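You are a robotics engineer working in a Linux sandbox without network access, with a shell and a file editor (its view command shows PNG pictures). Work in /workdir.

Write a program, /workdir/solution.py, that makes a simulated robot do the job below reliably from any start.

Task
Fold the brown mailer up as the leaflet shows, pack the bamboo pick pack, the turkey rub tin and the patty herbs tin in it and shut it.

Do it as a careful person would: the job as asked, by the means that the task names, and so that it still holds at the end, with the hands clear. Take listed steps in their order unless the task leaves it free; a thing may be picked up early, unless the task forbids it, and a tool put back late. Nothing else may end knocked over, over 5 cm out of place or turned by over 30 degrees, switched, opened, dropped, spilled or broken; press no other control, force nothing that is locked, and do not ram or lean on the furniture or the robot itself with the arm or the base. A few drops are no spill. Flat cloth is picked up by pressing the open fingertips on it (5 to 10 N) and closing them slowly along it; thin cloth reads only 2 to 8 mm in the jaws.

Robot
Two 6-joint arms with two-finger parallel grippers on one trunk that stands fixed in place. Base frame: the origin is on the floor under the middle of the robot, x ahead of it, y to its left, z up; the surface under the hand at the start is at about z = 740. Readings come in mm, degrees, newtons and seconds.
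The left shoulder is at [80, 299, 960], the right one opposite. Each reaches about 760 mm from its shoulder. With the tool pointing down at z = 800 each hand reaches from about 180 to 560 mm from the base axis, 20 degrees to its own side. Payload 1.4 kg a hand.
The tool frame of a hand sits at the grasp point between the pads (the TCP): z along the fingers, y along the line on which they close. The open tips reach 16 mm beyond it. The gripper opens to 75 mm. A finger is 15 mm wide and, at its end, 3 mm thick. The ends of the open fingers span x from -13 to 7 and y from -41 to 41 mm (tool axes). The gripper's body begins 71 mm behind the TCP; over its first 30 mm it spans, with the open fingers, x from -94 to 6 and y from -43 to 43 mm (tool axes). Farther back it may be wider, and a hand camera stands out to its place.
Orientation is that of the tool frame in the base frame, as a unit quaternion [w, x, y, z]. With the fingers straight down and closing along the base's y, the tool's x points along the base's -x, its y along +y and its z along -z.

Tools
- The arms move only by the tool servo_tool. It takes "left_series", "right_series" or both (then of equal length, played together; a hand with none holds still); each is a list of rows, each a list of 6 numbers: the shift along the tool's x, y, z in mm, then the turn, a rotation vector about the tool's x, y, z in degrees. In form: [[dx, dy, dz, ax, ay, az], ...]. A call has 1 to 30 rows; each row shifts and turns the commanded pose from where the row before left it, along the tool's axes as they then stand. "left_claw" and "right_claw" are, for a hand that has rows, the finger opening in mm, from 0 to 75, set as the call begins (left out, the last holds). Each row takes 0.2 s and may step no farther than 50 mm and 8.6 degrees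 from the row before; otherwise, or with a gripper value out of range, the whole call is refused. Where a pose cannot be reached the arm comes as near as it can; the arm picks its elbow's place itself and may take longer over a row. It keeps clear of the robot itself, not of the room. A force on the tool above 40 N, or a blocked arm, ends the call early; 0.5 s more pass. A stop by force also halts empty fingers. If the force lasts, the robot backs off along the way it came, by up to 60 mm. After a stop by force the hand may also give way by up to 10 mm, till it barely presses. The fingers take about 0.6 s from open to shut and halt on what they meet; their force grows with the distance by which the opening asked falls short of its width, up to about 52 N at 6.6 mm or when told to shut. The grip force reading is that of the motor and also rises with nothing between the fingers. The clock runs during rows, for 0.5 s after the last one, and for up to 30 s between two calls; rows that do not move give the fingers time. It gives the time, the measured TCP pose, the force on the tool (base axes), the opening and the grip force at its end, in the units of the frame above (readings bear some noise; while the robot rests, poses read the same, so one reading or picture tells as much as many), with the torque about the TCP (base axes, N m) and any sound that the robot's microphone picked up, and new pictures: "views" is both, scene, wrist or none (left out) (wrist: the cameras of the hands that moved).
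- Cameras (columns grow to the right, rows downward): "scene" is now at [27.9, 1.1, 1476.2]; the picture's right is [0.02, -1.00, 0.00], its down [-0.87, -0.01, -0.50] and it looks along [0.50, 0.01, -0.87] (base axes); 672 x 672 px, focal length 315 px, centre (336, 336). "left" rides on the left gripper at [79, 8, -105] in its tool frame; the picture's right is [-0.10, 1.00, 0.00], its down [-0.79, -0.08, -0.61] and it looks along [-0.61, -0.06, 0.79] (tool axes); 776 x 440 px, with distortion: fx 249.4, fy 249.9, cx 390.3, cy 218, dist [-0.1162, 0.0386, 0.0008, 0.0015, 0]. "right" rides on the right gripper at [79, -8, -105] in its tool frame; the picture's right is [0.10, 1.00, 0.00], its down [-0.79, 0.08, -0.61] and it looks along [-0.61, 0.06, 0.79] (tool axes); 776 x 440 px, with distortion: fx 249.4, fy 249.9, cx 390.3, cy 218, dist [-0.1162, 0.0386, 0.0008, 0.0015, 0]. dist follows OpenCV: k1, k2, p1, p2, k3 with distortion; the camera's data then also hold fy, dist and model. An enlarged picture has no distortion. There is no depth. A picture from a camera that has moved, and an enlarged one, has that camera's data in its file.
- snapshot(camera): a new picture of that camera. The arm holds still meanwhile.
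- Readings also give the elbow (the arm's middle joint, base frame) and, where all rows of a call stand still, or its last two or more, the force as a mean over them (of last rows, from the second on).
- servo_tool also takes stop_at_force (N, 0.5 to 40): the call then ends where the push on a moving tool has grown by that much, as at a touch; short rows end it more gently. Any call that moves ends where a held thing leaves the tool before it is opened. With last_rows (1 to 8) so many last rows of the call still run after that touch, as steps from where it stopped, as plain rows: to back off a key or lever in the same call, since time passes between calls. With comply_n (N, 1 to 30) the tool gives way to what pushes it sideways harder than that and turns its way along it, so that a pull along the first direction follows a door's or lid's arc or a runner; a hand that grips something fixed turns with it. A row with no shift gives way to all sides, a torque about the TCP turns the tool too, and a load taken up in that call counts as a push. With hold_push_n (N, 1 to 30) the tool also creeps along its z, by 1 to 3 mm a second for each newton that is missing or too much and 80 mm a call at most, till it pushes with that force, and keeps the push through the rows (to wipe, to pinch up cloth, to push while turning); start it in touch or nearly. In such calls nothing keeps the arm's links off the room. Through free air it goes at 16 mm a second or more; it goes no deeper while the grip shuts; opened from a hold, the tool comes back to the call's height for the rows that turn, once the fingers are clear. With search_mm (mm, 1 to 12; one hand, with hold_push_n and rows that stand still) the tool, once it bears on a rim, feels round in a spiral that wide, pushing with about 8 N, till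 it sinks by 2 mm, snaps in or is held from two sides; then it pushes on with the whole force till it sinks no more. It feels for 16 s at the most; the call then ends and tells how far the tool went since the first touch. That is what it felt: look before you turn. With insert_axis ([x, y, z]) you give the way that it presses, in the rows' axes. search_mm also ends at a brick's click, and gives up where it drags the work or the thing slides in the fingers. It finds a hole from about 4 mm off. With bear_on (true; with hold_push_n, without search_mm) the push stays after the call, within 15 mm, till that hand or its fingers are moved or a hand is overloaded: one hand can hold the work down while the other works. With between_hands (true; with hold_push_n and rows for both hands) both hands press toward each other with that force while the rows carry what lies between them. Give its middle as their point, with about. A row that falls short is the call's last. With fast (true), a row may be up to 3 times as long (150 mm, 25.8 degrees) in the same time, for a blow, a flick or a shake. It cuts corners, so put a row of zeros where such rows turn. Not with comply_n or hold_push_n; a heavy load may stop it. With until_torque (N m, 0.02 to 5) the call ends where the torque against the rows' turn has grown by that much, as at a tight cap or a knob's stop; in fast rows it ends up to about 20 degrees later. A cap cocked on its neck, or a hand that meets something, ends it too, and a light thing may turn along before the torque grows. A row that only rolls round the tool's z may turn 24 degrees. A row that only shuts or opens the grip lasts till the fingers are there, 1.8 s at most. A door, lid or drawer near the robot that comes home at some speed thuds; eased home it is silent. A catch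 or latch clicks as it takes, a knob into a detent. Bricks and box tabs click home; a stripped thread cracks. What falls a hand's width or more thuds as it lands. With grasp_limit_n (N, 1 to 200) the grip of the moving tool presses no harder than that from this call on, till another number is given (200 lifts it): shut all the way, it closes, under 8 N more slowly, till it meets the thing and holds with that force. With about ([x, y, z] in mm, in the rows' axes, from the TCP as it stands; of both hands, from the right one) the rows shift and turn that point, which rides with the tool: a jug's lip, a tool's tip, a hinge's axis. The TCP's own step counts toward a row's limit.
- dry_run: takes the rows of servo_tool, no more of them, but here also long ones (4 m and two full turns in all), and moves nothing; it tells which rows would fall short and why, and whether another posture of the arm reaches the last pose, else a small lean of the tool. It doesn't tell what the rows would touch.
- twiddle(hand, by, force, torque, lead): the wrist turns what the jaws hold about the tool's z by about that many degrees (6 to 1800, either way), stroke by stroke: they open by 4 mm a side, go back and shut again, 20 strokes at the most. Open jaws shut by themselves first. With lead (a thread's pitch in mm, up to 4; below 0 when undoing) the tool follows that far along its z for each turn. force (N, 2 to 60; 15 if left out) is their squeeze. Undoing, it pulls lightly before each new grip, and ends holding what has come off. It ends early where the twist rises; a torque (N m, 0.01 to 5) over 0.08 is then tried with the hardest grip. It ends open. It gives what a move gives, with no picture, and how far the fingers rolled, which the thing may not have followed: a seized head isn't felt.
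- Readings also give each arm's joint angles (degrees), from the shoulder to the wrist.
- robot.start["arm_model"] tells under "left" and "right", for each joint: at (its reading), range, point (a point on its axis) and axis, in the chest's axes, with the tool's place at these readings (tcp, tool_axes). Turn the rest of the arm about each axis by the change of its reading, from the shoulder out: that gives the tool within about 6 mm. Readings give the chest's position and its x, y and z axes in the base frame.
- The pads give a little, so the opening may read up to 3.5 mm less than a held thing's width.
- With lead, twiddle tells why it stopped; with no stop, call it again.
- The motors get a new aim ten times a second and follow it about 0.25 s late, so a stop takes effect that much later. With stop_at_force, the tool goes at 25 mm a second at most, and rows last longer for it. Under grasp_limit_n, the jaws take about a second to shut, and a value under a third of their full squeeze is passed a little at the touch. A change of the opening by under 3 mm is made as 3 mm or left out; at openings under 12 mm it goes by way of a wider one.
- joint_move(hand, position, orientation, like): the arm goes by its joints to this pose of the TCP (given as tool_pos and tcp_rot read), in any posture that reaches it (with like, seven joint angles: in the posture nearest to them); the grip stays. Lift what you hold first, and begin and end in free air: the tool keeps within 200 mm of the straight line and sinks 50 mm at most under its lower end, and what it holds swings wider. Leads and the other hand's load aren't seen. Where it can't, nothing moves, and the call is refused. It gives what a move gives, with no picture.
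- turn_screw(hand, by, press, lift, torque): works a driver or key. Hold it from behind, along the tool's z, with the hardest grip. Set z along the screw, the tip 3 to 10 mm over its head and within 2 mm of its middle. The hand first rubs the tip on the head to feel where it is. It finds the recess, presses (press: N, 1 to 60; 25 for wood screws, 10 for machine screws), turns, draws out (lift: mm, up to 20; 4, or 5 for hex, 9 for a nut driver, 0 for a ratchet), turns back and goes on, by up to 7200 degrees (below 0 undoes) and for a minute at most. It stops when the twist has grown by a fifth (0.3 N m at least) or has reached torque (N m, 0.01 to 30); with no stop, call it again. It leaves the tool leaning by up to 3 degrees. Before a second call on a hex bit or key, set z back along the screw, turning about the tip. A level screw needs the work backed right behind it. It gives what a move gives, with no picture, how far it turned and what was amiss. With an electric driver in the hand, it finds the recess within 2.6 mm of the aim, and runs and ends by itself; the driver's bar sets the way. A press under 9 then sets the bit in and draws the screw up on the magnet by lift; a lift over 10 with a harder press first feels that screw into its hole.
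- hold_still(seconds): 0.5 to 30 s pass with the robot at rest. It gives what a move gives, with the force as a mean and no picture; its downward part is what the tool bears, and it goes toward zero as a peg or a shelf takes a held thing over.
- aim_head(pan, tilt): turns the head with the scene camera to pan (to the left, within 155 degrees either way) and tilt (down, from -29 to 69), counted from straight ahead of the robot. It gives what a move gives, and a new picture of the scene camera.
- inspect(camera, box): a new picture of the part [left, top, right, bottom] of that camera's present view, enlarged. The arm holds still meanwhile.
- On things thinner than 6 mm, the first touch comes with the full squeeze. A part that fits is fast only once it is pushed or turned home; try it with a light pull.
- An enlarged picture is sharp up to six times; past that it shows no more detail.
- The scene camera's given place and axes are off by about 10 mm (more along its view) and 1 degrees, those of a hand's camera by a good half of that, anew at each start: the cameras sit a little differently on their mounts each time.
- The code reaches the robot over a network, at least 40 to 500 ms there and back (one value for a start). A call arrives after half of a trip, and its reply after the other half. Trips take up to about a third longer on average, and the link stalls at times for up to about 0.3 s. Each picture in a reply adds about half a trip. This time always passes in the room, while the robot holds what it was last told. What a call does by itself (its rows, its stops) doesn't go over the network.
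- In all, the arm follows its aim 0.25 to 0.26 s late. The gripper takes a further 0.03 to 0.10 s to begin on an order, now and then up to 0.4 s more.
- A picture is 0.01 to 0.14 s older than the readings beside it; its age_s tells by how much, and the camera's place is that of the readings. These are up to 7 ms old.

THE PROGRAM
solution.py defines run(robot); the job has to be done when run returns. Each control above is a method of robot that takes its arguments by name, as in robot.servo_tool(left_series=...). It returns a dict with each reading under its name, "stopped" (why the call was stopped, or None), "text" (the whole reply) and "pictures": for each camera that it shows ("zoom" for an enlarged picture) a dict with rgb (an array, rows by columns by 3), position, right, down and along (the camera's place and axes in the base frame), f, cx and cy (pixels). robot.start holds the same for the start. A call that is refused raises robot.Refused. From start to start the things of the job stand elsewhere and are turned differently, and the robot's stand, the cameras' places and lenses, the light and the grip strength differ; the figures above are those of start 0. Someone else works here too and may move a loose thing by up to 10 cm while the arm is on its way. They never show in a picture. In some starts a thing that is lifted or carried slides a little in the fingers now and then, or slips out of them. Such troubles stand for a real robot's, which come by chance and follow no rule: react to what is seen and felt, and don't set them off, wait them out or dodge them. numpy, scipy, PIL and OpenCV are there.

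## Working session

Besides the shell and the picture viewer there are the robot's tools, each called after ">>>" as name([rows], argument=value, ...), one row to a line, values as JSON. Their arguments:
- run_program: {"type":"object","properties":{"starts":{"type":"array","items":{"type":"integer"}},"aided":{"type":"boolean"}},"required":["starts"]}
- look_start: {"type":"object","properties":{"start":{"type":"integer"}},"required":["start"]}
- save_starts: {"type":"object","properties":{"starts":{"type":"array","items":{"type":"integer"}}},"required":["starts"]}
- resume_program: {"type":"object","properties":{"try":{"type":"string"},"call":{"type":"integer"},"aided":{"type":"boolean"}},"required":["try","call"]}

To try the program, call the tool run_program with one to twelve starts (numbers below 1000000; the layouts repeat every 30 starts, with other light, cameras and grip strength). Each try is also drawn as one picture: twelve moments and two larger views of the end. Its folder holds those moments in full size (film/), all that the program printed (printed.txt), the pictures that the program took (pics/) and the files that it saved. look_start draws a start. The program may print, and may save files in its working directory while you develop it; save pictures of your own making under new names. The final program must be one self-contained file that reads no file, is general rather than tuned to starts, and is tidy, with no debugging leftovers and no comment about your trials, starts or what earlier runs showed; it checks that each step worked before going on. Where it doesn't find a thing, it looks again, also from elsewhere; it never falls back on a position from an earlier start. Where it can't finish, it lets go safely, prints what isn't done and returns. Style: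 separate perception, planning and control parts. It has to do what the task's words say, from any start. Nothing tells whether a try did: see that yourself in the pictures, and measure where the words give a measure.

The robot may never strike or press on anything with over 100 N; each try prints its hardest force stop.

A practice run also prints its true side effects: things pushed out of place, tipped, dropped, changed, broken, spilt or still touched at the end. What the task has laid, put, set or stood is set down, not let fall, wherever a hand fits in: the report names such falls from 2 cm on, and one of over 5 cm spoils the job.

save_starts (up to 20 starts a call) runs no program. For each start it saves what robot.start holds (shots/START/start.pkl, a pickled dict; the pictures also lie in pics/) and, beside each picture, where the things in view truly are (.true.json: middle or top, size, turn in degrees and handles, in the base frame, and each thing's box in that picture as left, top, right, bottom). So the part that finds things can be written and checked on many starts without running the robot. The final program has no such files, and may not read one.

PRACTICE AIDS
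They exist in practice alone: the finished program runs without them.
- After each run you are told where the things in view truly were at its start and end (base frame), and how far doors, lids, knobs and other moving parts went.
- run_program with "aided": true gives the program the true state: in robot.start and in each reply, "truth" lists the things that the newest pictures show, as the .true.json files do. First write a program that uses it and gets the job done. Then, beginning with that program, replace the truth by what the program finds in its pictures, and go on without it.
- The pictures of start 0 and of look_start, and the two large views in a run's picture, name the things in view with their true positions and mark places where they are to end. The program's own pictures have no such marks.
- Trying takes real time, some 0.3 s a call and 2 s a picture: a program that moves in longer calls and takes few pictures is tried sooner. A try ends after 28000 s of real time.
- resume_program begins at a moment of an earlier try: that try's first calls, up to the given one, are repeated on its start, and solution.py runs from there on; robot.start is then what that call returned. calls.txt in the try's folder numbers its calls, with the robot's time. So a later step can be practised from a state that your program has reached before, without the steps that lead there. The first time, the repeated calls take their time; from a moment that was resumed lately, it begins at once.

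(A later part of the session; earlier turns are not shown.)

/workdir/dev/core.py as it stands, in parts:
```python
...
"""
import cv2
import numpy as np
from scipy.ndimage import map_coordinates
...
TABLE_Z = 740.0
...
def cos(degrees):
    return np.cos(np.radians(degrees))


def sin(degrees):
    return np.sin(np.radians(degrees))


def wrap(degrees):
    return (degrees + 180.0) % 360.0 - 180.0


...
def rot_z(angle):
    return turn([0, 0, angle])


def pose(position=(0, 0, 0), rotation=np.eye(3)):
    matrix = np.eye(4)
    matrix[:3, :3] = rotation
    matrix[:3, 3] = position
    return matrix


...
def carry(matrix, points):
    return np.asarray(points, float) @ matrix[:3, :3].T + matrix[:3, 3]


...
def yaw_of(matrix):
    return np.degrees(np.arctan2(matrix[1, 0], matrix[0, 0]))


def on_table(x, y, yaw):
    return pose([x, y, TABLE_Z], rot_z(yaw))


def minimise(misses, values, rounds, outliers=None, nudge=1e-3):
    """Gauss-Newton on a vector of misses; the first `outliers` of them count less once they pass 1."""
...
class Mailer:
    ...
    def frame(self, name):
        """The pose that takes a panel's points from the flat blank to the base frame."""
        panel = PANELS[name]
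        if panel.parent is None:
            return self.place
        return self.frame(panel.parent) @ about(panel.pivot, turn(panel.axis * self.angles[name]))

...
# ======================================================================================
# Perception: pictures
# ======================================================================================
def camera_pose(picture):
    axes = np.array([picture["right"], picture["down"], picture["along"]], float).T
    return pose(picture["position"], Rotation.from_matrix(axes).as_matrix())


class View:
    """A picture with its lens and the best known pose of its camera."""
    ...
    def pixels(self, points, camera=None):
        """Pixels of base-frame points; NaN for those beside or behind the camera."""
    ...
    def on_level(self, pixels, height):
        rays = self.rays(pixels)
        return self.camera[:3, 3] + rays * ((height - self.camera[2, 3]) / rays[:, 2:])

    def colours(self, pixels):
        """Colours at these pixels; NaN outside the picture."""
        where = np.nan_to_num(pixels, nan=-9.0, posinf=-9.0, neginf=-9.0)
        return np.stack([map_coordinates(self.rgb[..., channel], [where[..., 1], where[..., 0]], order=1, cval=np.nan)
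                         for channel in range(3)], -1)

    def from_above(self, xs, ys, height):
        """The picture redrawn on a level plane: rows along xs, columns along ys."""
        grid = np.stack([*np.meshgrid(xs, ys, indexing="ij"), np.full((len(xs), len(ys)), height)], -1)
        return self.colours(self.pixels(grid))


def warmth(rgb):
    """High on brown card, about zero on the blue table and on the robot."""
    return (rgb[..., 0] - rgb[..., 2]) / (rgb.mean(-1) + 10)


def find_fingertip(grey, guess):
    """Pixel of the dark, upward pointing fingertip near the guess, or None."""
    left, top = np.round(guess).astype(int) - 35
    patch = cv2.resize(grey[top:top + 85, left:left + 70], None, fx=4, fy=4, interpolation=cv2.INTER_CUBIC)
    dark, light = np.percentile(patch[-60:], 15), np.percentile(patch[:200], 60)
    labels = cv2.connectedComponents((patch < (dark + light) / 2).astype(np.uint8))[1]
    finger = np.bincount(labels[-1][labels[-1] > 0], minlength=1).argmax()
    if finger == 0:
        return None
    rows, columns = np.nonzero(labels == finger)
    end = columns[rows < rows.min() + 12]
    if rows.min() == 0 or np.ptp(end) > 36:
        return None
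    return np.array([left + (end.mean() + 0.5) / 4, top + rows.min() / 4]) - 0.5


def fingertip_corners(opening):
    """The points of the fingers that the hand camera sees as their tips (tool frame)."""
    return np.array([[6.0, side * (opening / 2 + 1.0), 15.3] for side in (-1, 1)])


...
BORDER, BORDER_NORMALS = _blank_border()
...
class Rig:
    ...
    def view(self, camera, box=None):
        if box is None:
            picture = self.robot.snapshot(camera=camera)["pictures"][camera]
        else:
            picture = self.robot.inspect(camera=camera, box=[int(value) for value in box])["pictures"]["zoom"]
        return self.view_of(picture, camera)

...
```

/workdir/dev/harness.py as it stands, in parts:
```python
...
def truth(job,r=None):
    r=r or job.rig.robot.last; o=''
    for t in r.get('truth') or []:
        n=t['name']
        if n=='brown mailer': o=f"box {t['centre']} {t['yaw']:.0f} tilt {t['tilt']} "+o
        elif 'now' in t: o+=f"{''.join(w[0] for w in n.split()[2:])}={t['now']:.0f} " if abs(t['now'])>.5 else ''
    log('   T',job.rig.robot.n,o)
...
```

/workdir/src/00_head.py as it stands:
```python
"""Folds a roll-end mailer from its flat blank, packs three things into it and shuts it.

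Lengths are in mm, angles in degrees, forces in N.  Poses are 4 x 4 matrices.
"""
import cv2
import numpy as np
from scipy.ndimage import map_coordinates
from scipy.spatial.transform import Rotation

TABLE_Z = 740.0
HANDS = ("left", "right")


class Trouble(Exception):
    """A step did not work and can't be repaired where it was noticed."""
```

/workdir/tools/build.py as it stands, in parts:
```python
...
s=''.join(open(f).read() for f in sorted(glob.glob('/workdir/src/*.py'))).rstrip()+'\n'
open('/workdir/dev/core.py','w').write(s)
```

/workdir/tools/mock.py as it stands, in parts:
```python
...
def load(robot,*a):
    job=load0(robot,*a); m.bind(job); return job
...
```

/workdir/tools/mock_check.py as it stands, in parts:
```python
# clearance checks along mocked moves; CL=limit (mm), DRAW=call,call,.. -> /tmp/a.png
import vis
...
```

```bash
cd /workdir; python3 - <<'E'
p='src/30_camera.py'; s=open(p).read()
s=s.replace('''        return self.colours(self.pixels(grid))


def warmth''','''        return self.colours(self.pixels(grid))

    @cached_property
    def table_hue(self):
        """The hue that the blue table has in this picture."""
        rgb = self.from_above(np.arange(250, 750, 10), np.arange(-480, 480, 10), TABLE_Z).reshape(-1, 3)
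        rgb = rgb[np.isfinite(rgb[:, 0])]
        if len(rgb) < 200:
            return TABLE_HUE
        rgb = rgb[rgb.mean(1) > 0.55 * np.percentile(rgb.mean(1), 75)]
        heat = warmth(rgb)
        return np.median(hue(rgb[heat < np.percentile(heat, 5) + 0.12]), 0)

    def hue_gap(self, rgb, wanted):
        """How far colours of this picture are from a hue, once the picture's colour cast is taken out."""
        return np.linalg.norm(hue(rgb) - self.table_hue + TABLE_HUE - wanted, axis=-1)


TABLE_HUE = np.array([-0.13, 0.08])
CARD_HUE = np.array([0.30, -0.54])


def hue(rgb):
    """Red and blue against green, as logarithms: it hardly changes with the amount of light."""
    return np.log((rgb[..., ::2] + 4) / (rgb[..., 1:2] + 4))


def warmth''')
open(p,'w').write(s)
p='src/00_head.py'; s=open(p).read()
s=s.replace("import cv2\n","from functools import cached_property\n\nimport cv2\n")
open(p,'w').write(s)
p='src/10_geometry.py'; s=open(p).read()
s=s.replace('''def on_table(x, y, yaw):
    return pose([x, y, TABLE_Z], rot_z(yaw))''','''def on_table(x, y, yaw, height=0.0):
    return pose([x, y, TABLE_Z + height], rot_z(yaw))''')
open(p,'w').write(s)
E
cat > src/21_items.py <<'E'
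# ======================================================================================
# Models: the things to pack
# ======================================================================================

class Item:
    """A thing to pack.  Its frame is under its middle, x along its length.  Its berth is in the mailer's frame."""

    def __init__(self, name, colour, length, width, height, berth):
        self.name, self.colour, self.width, self.height, self.berth = name, np.array(colour), width, height, berth
        self.round = length == width
        if self.round:
            outline = [(width / 2 * cos(angle), width / 2 * sin(angle)) for angle in range(0, 360, 15)]
        else:
            outline = [(x * length / 2, y * width / 2) for x in (-1, 0, 1) for y in (-1, 1)]
        self.corners = np.array([(x, y, z) for x, y in outline for z in (0, height)], float)


ITEMS = (Item("bamboo pick pack", (0.29, -1.42), 100, 40, 18, (0, 33)),
         Item("turkey rub tin", (1.04, -0.44), 53, 53, 20, (33, -15)),
         Item("patty herbs tin", (-0.48, -0.70), 53, 53, 20, (-33, -15)))


E
cat > src/34_table.py <<'E'
# ======================================================================================
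# Perception: the things to pack, and the table
# ======================================================================================

COMPASS = np.array([(cos(angle), sin(angle)) for angle in range(0, 360, 15)])


def find_item(view, item, height=0.0):
    """Where an item lies (at a height over the table), and the share of its outline that agrees.  None if unseen."""
    mask = ((view.hue_gap(view.rgb, item.colour) < 0.4) & (view.rgb.max(-1) > 22)).astype(np.uint8)
    mask = cv2.morphologyEx(cv2.morphologyEx(mask, cv2.MORPH_CLOSE, np.ones((5, 5))), cv2.MORPH_OPEN, np.ones((3, 3)))
    blobs = sorted(cv2.findContours(mask, cv2.RETR_EXTERNAL, cv2.CHAIN_APPROX_NONE)[0], key=cv2.contourArea)
    fits = [_fit_item(view, item, cv2.convexHull(blob)[:, 0].astype(float), height) for blob in blobs[-4:]]
    return max((fit for fit in fits if fit), key=lambda fit: fit[1], default=None)


def _fit_item(view, item, hull, height):
    flat = view.on_level(hull, TABLE_Z + height + 0.7 * item.height)[:, :2]
    middle, size, yaw = cv2.minAreaRect(flat.astype(np.float32))
    if not (100 < middle[0] < 900 and abs(middle[1]) < 620 and 20 < min(size) and 35 < max(size) < 150):
        return None
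    scale = np.linalg.norm(np.ptp(hull, axis=0)) / np.linalg.norm(np.ptp(flat, axis=0))
    extent = (hull @ COMPASS.T).max(0) + 0.5

    def misses(values):
        corners = view.pixels(carry(on_table(*values, height), item.corners))
        return np.r_[np.nan_to_num((corners @ COMPASS.T).max(0) - extent, nan=99) / (1.5 * scale + 0.5), 0.01 * values[2]]

    values = minimise(misses, [*middle, wrap(2 * yaw + 180 * (size[0] < size[1])) / 2], 8, outliers=len(COMPASS), nudge=0.2)
    agreement = np.mean(np.abs(misses(values)[:-1]) < 1.6)
    return (on_table(*values, height), agreement) if agreement > 0.4 else None


class Table:
    """A map of the table: its front edge, and the room up to its other edges and to what stands on it."""

    CELL = 5.0
    XS, YS = np.arange(100, 950, CELL), np.arange(-650, 650, CELL)

    def __init__(self, view, blank, items):
        rgb = np.nan_to_num(view.from_above(self.XS, self.YS, TABLE_Z))
        blue, light = view.hue_gap(rgb, TABLE_HUE) < 0.15, rgb.mean(-1)
        bare = (blue & (light > 0.45 * np.median(light[blue]))).astype(np.uint8)
        bare = cv2.morphologyEx(bare, cv2.MORPH_OPEN, np.ones((5, 5)))
        columns = bare[:, np.abs(self.YS) < 330]
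        self.front = self.XS[int(np.percentile(columns.argmax(0)[columns.any(0)], 20))] + 10
        loose = np.zeros_like(bare)
        for corners in [carry(blank, BORDER)] + [carry(place, item.corners) for item, place in items.items()]:
            seen = view.on_level(view.pixels(corners), TABLE_Z)
            cv2.fillConvexPoly(loose, cv2.convexHull(np.round(self._cells(seen).T[:, ::-1]).astype(np.int32)), 1)
        free = cv2.morphologyEx(bare | cv2.dilate(loose, np.ones((3, 3))), cv2.MORPH_CLOSE, np.ones((5, 5)))
        free[self.XS < self.front + 20] = 1
        self._room = cv2.distanceTransform(free, cv2.DIST_L2, 5) * self.CELL

    def _cells(self, points):
        return np.array([points[..., 0] - self.XS[0], points[..., 1] - self.YS[0]]) / self.CELL

    def room(self, points):
        """Distance from the nearest thing or edge, the front edge apart."""
        return map_coordinates(self._room, self._cells(np.atleast_2d(points)), order=1, mode="nearest")


E
cat tools/build.py; python3 tools/build.py; cat > /tmp/t.py <<'E'
import sys,pickle,json,glob; sys.path.insert(0,'/workdir/dev')
from core import *
np.set_printoptions(precision=2,suppress=True,linewidth=200)
ims=[]; H=[]; res={}
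for s in range(32):
    st=pickle.load(open(f'/workdir/shots/{s}/start.pkl','rb'))
    for cam in ('left','right','scene'):
        p=st['pictures'][cam]; v=View(p,camera_pose(p),cam); tr={t['name']:t for t in json.load(open(glob.glob(f'/workdir/shots/{s}/pics/*{cam}.true.json')[0]))['things']}
        H.append(v.table_hue); items={}
        for it in ITEMS:
            f=find_item(v,it); t=tr.get(it.name)
            if f: items[it]=f[0]
            if f and t: res.setdefault((cam=='scene',it.name),[]).append((np.linalg.norm(f[0][:2,3]-t['centre'][:2]),f[1],0 if it.round else abs(wrap(2*(yaw_of(f[0])-t['yaw']))/2)))
            elif f: print('false',s,cam,it.name,f[0][:2,3],f[1])
            elif t and 'box' in t and cam=='scene': print('missed',s,cam,it.name,t['box'])
    b=tr['brown mailer']; T=Table(v,on_table(*b['centre'][:2],b['yaw']),items)
    im=np.nan_to_num(v.from_above(T.XS,T.YS,740))[...,::-1].astype(np.uint8).copy(); im[T._room==0,2]=200; im[int((T.front-100)/5),::2]=255
    ims.append(cv2.putText(im[::-1,::-1].copy(),f'{s} {T.front:.0f}',(2,14),0,.5,(0,255,255),1))
print(np.percentile(H,[0,10,50,90,100],axis=0).T)
for k,v in res.items(): v=np.array(v); print(k,len(v),(v[:,1]>.8).sum(),np.percentile(v[v[:,1]>.8][:,[0,2]],[50,100],axis=0).T.ravel(),'worst',v[:,0].max())
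cv2.imwrite('/tmp/a.png',np.vstack([np.hstack(ims[i:i+6]) for i in range(0,30,6)]))
E
python3 /tmp/t.py
```

```text
import glob
s=''.join(open(f).read() for f in sorted(glob.glob('/workdir/src/*.py'))).rstrip()+'\n'
open('/workdir/dev/core.py','w').write(s)
missed 1 scene bamboo pick pack [427, 302, 453, 335]
missed 2 scene bamboo pick pack [364, 302, 370, 313]
missed 5 scene bamboo pick pack [421, 360, 460, 375]
missed 6 scene bamboo pick pack [448, 241, 477, 271]
missed 7 scene turkey rub tin [222, 371, 248, 392]
missed 9 scene bamboo pick pack [416, 320, 450, 347]
missed 9 scene patty herbs tin [251, 287, 260, 301]
missed 11 scene bamboo pick pack [436, 308, 468, 336]
missed 12 scene patty herbs tin [209, 341, 219, 363]
missed 17 scene bamboo pick pack [426, 289, 456, 307]
missed 19 scene bamboo pick pack [427, 293, 447, 308]
missed 19 scene patty herbs tin [255, 295, 274, 310]
missed 20 scene turkey rub tin [228, 314, 237, 332]
missed 22 scene bamboo pick pack [453, 351, 484, 388]
missed 23 scene patty herbs tin [190, 321, 205, 341]
missed 27 scene turkey rub tin [211, 338, 220, 357]
missed 29 scene patty herbs tin [237, 282, 254, 298]
missed 31 scene bamboo pick pack [435, 329, 462, 364]
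[[-0.17 -0.11 -0.06 -0.02  0.08]
 [-0.1  -0.04 -0.01  0.06  0.09]]
(False, 'turkey rub tin') 51 7 [ 21.94 123.44   0.     0.  ] worst 123.44425532526856
(False, 'patty herbs tin') 51 19 [ 11.57 174.74   0.     0.  ] worst 174.73536100668653
(False, 'bamboo pick pack') 47 4 [27.08 63.57  3.35  5.49] worst 108.2212837750222
(True, 'patty herbs tin') 23 15 [14.01 29.62  0.    0.  ] worst 37.06373065942922
(True, 'turkey rub tin') 25 3 [18.83 28.69  0.    0.  ] worst 37.22423704557092Traceback (most recent call last):
  File "/tmp/t.py", line 20, in <module>
    for k,v in res.items(): v=np.array(v); print(k,len(v),(v[:,1]>.8).sum(),np.percentile(v[v[:,1]>.8][:,[0,2]],[50,100],axis=0).T.ravel(),'worst',v[:,0].max())
                                                                            ~~~~~~~~~~~~~^^^^^^^^^^^^^^^^^^^^^^^^^^^^^^^^^^^^^^^
    return _quantile_unchecked(
        a, q, axis, out, overwrite_input, method, keepdims, weights)
    return _ureduce(a,
                    func=_quantile_ureduce_func,
    ...<5 lines>...
                    overwrite_input=overwrite_input,
                    method=method)
    r = func(a, **kwargs)
    result = _quantile(arr,
                       quantiles=q,
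    ...<2 lines>...
                       out=out,
                       weights=wgt)
    slices_having_nans = np.isnan(arr[-1, ...])
                                  ~~~^^^^^^^^^
IndexError: index -1 is out of bounds for axis 0 with size 0
```

```bash
cd /workdir; sed -i 's/TABLE_HUE = np.array(\[-0.13, 0.08\])/TABLE_HUE = np.array([-0.06, -0.01])/' src/30_camera.py; python3 tools/build.py; cat > /tmp/t2.py <<'E'
import sys,pickle,json,glob; sys.path.insert(0,'/workdir/dev')
from core import *
from PIL import Image
np.set_printoptions(precision=2,suppress=True,linewidth=200)
def vw(f):
    p=json.load(open(f.replace('.png','.json'))); p['rgb']=np.array(Image.open(f).convert('RGB')); return View(p,camera_pose(p),'x')
rows=[]
for f in ['runs/056_start14/pics/286_zoom.png','runs/054_start14/pics/160_zoom.png']+[glob.glob(f'shots/{s}/pics/*{c}.png')[0] for s,c in ((3,'left'),(3,'right'),(1,'scene'),(16,'left'),(16,'right'),(21,'scene'))]:
    v=vw(f); print(f,v.table_hue); row=[]
    for it in ITEMS:
        g=v.hue_gap(v.rgb,it.colour); m=cv2.blur((g<.5).astype(np.float32),(15,15)); y,x=np.unravel_index(m.argmax(),m.shape); r=find_item(v,it)
        k=50 if 'scene' not in f else 25; y=np.clip(y,k,v.size[1]-k); x=np.clip(x,k,v.size[0]-k)
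        a=cv2.resize(v.raw[y-k:y+k,x-k:x+k,::-1],(150,150)); b=cv2.resize(cv2.applyColorMap(np.clip(g[y-k:y+k,x-k:x+k]*255,0,255).astype(np.uint8),cv2.COLORMAP_JET),(150,150))
        if r:
            cv2.polylines(a,[cv2.convexHull(((v.pixels(carry(r[0],it.corners))+.5-[x-k,y-k])*75/k).astype(np.int32))],True,(255,255,255)); cv2.putText(a,f'{r[1]:.2f}',(2,12),0,.45,(0,255,255))
        row+=[a,b]
    rows.append(np.hstack(row))
cv2.imwrite('/tmp/a.png',np.hstack([np.vstack(rows[:4]),np.vstack(rows[4:])]))
E
python3 /tmp/t2.py
```

```text
runs/056_start14/pics/286_zoom.png [ 0.08 -0.09]
runs/054_start14/pics/160_zoom.png [ 0.07 -0.09]
shots/3/pics/000_left.png [-0.06 -0.03]
shots/3/pics/000_right.png [-0.07 -0.03]
shots/1/pics/000_scene.png [-0.06  0.02]
shots/16/pics/000_left.png [ 0.02 -0.06]
shots/16/pics/000_right.png [ 0.02 -0.04]
shots/21/pics/000_scene.png [-0.03 -0.01]
```

View /tmp/a.png

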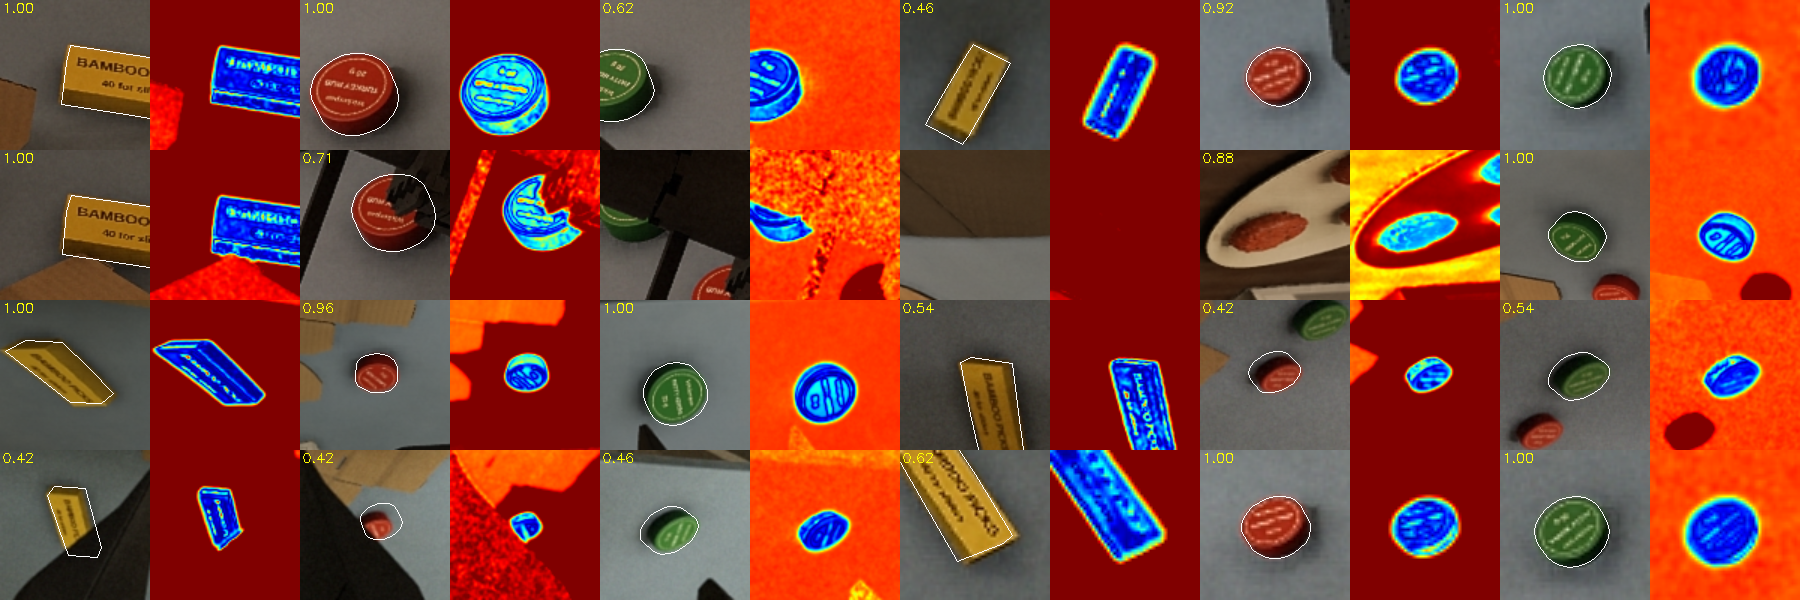

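```bash
cd /workdir; ls; wc -l src/*.py dev/*.py tools/*.py
```

```text
dev
pics
runs
shots
solution.py
src
start0
tools
    19 src/00_head.py
   102 src/10_geometry.py
   110 src/20_mailer.py
    22 src/21_items.py
   100 src/22_arm.py
   107 src/30_camera.py
   158 src/32_blank.py
    62 src/34_table.py
   297 src/40_plan.py
   179 src/50_control.py
   115 src/60_job.py
    54 dev/card0.py
  1269 dev/core.py
    23 dev/exp_back.py
    98 dev/harness.py
    30 dev/kin.py
    45 dev/lib0.py
    64 dev/opt.py
   114 dev/steps.py
    80 dev/vis.py
     3 tools/build.py
    36 tools/mock.py
    40 tools/mock_check.py
    15 tools/mont.py
  3142 total
```

```bash
cd /workdir; cat src/00_head.py src/10_geometry.py src/20_mailer.py src/21_items.py
```

```text
"""Folds a roll-end mailer from its flat blank, packs three things into it and shuts it.

Lengths are in mm, angles in degrees, forces in N.  Poses are 4 x 4 matrices.
"""
from functools import cached_property

import cv2
import numpy as np
from scipy.ndimage import map_coordinates
from scipy.spatial.transform import Rotation

TABLE_Z = 740.0
HANDS = ("left", "right")


class Trouble(Exception):
    """A step did not work and can't be repaired where it was noticed."""


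# ======================================================================================
# Geometry
# ======================================================================================

def unit(v):
    v = np.asarray(v, float)
    return v / np.linalg.norm(v)


def cos(degrees):
    return np.cos(np.radians(degrees))


def sin(degrees):
    return np.sin(np.radians(degrees))


def wrap(degrees):
    return (degrees + 180.0) % 360.0 - 180.0


def turn(vector):
    """Rotation matrix of a rotation vector in degrees."""
    return cv2.Rodrigues(np.radians(np.asarray(vector, float)))[0]


def turn_vector(matrix):
    return np.degrees(Rotation.from_matrix(matrix[:3, :3]).as_rotvec())


def rot_x(angle):
    return turn([angle, 0, 0])


def rot_y(angle):
    return turn([0, angle, 0])


def rot_z(angle):
    return turn([0, 0, angle])


def pose(position=(0, 0, 0), rotation=np.eye(3)):
    matrix = np.eye(4)
    matrix[:3, :3] = rotation
    matrix[:3, 3] = position
    return matrix


def twist(six):
    return pose(six[:3], turn(six[3:]))


def about(point, rotation):
    """The pose that turns things about a point."""
    return pose(point - rotation @ point, rotation)


def inverse(matrix):
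    return pose(-matrix[:3, :3].T @ matrix[:3, 3], matrix[:3, :3].T)


def carry(matrix, points):
    return np.asarray(points, float) @ matrix[:3, :3].T + matrix[:3, 3]


def shifted(matrix, shift):
    return pose(matrix[:3, 3] + shift, matrix[:3, :3])


def difference(a, b):
    """Shift and turn (base axes) that lead from pose b to pose a."""
    return np.r_[a[:3, 3] - b[:3, 3], turn_vector(a[:3, :3] @ b[:3, :3].T)]


def blend(a, b, share):
    step = difference(b, a) * share
    return pose(a[:3, 3] + step[:3], turn(step[3:]) @ a[:3, :3])


def yaw_of(matrix):
    return np.degrees(np.arctan2(matrix[1, 0], matrix[0, 0]))


def on_table(x, y, yaw, height=0.0):
    return pose([x, y, TABLE_Z + height], rot_z(yaw))


def minimise(misses, values, rounds, outliers=None, nudge=1e-3):
    """Gauss-Newton on a vector of misses; the first `outliers` of them count less once they pass 1."""
    values = np.array(values, float)
    for _ in range(rounds):
        miss = misses(values)
        slopes = np.stack([(misses(values + nudge * axis) - miss) / nudge for axis in np.eye(len(values))], 1)
        weight = np.ones(len(miss))
        if outliers:
            weight[:outliers] = 1 / (1 + miss[:outliers] ** 2)
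        weighted = slopes.T * weight
        values -= np.linalg.solve(weighted @ slopes + 1e-9 * np.eye(len(values)), weighted @ miss)
    return values


# ======================================================================================
# Models: the mailer
#
# Mailer frame: origin under the middle of its floor, x to its right, y to its lid, z up.
# Panels are named by kind, with "+" or "-" for the side of x on which they lie.
# ======================================================================================

CARD = 3.0
HALF_DEPTH = 56.4
HALF_LENGTH = 98.2
WALL = 63.0
EAR_X = 95.0
WING_X = 87.0
LID = 109.5


class Panel:
    """A flat piece of the blank.  Its outline runs anticlockwise; cut edges are the free ones."""

    def __init__(self, parent, pivot, axis, outline, joined):
        self.parent = parent
        self.pivot = np.array([*pivot, CARD / 2])
        self.axis = np.array([*axis, 0.0])
        self.outline = np.array(outline, float)
        self.joined = set(joined)

    def mirrored(self, flip_x):
        """The same panel on the other side of the y axis (flip_x) or of the x axis."""
        flip = np.array([-1, 1] if flip_x else [1, -1])
        count = len(self.outline)
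        return Panel(self.parent, self.pivot[:2] * flip, -self.axis[:2] * flip, (self.outline * flip)[::-1],
                     [(count - 2 - edge) % count for edge in self.joined])


def _both_halves(half):
    return half + [(-x, y) for x, y in half[::-1]]


def _build_panels():
    notch = [(4, -109.2), (8.5, -112.5), (11, -119.4)]
    corner = [(83, 264), (81.3, 272.6), (76.4, 280), (69, 284.8), (60.5, 286.5)]
    panels = {
        "floor": Panel(None, (0, 0), (1, 0), _both_halves([(98.2, -56.4), (98.2, 56.4)]), range(4)),
        "front": Panel("floor", (0, -56.4), (-1, 0), _both_halves(notch + [(96, -119.4), (96, -56.4)]), [3, 4, 5]),
        "back": Panel("floor", (0, 56.4), (1, 0), _both_halves([(96, 56.4), (96, 119.5)]), range(4)),
        "lid": Panel("back", (0, 119.5), (1, 0), _both_halves([(88.3, 119.5), (88.3, 229)]), range(4)),
        "tuck": Panel("lid", (0, 229), (1, 0), _both_halves([(83, 229)] + corner), [11]),
    }
    back_ear = Panel("back", (95, 0), (0, -1),
                     [(95, 59.3), (144.5, 59.3), (148.3, 63), (148.3, 101), (123, 115.3), (95, 117.4)], [5])
    front_ear = back_ear.mirrored(flip_x=False)
    front_ear.parent = "front"
    right_side = {
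        "back_ear": back_ear,
        "front_ear": front_ear,
        "outer": Panel("floor", (98.2, 0), (0, -1), [(98.2, -58), (162.2, -58), (162.2, 58), (98.2, 58)], [1, 3]),
        "rim": Panel("outer+", (161.2, 0), (0, -1), [(161.2, -53.6), (168, -53.6), (168, 53.6), (161.2, 53.6)], [1, 3]),
        "inner": Panel("rim+", (168, 0), (0, -1), [(168, -53.6), (230.2, -51.3), (230.2, 51.3), (168, 53.6)], [3]),
        "wing": Panel("lid", (87, 0), (0, -1),
                      [(87, 122), (97, 123.3), (110, 129.8), (122, 140.5), (133, 154.2), (141.8, 168), (141.8, 203.8),
                       (87, 223.3)], [7]),
    }
    for name, panel in right_side.items():
        panels[name + "+"] = panel
        panels[name + "-"] = panel.mirrored(flip_x=True)
        panels[name + "-"].parent = panel.parent.replace("+", "-")
    return panels


PANELS = _build_panels()
SIDES = {1: "+", -1: "-"}


class Mailer:
    """Where the mailer is and how far each crease is folded."""

    def __init__(self, place, angles=None):
        self.place = place
        self.angles = {name: 0.0 for name in PANELS if name != "floor"}
        self.angles.update(angles or {})

    def folded(self, angles):
        return Mailer(self.place, {**self.angles, **angles})

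    def moved(self, place):
        return Mailer(place, self.angles)

    def frame(self, name):
        """The pose that takes a panel's points from the flat blank to the base frame."""
        panel = PANELS[name]
        if panel.parent is None:
            return self.place
        return self.frame(panel.parent) @ about(panel.pivot, turn(panel.axis * self.angles[name]))

    def point(self, name, *flat):
        return carry(self.frame(name), flat)

    def direction(self, name, *flat):
        return self.frame(name)[:3, :3] @ np.array(flat, float)

    def rocked(self, tilt):
        """The mailer rocked back over its back crease, so that its front is in the air."""
        return self.moved(self.place @ about(PANELS["back"].pivot, rot_x(-tilt)))

    def heeled(self, side, tilt):
        """The mailer heeled over to a side, whose outer wall stays flat on the table."""
        outer = "outer" + SIDES[side]
        return self.moved(self.place @ about(PANELS[outer].pivot, rot_y(side * tilt))).folded({outer: tilt})


# ======================================================================================
# Models: the things to pack
# ======================================================================================

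class Item:
    """A thing to pack.  Its frame is under its middle, x along its length.  Its berth is in the mailer's frame."""

    def __init__(self, name, colour, length, width, height, berth):
        self.name, self.colour, self.width, self.height, self.berth = name, np.array(colour), width, height, berth
        self.round = length == width
        if self.round:
            outline = [(width / 2 * cos(angle), width / 2 * sin(angle)) for angle in range(0, 360, 15)]
        else:
            outline = [(x * length / 2, y * width / 2) for x in (-1, 0, 1) for y in (-1, 1)]
        self.corners = np.array([(x, y, z) for x, y in outline for z in (0, height)], float)


ITEMS = (Item("bamboo pick pack", (0.29, -1.42), 100, 40, 18, (0, 33)),
         Item("turkey rub tin", (1.04, -0.44), 53, 53, 20, (33, -15)),
         Item("patty herbs tin", (-0.48, -0.70), 53, 53, 20, (-33, -15)))
```

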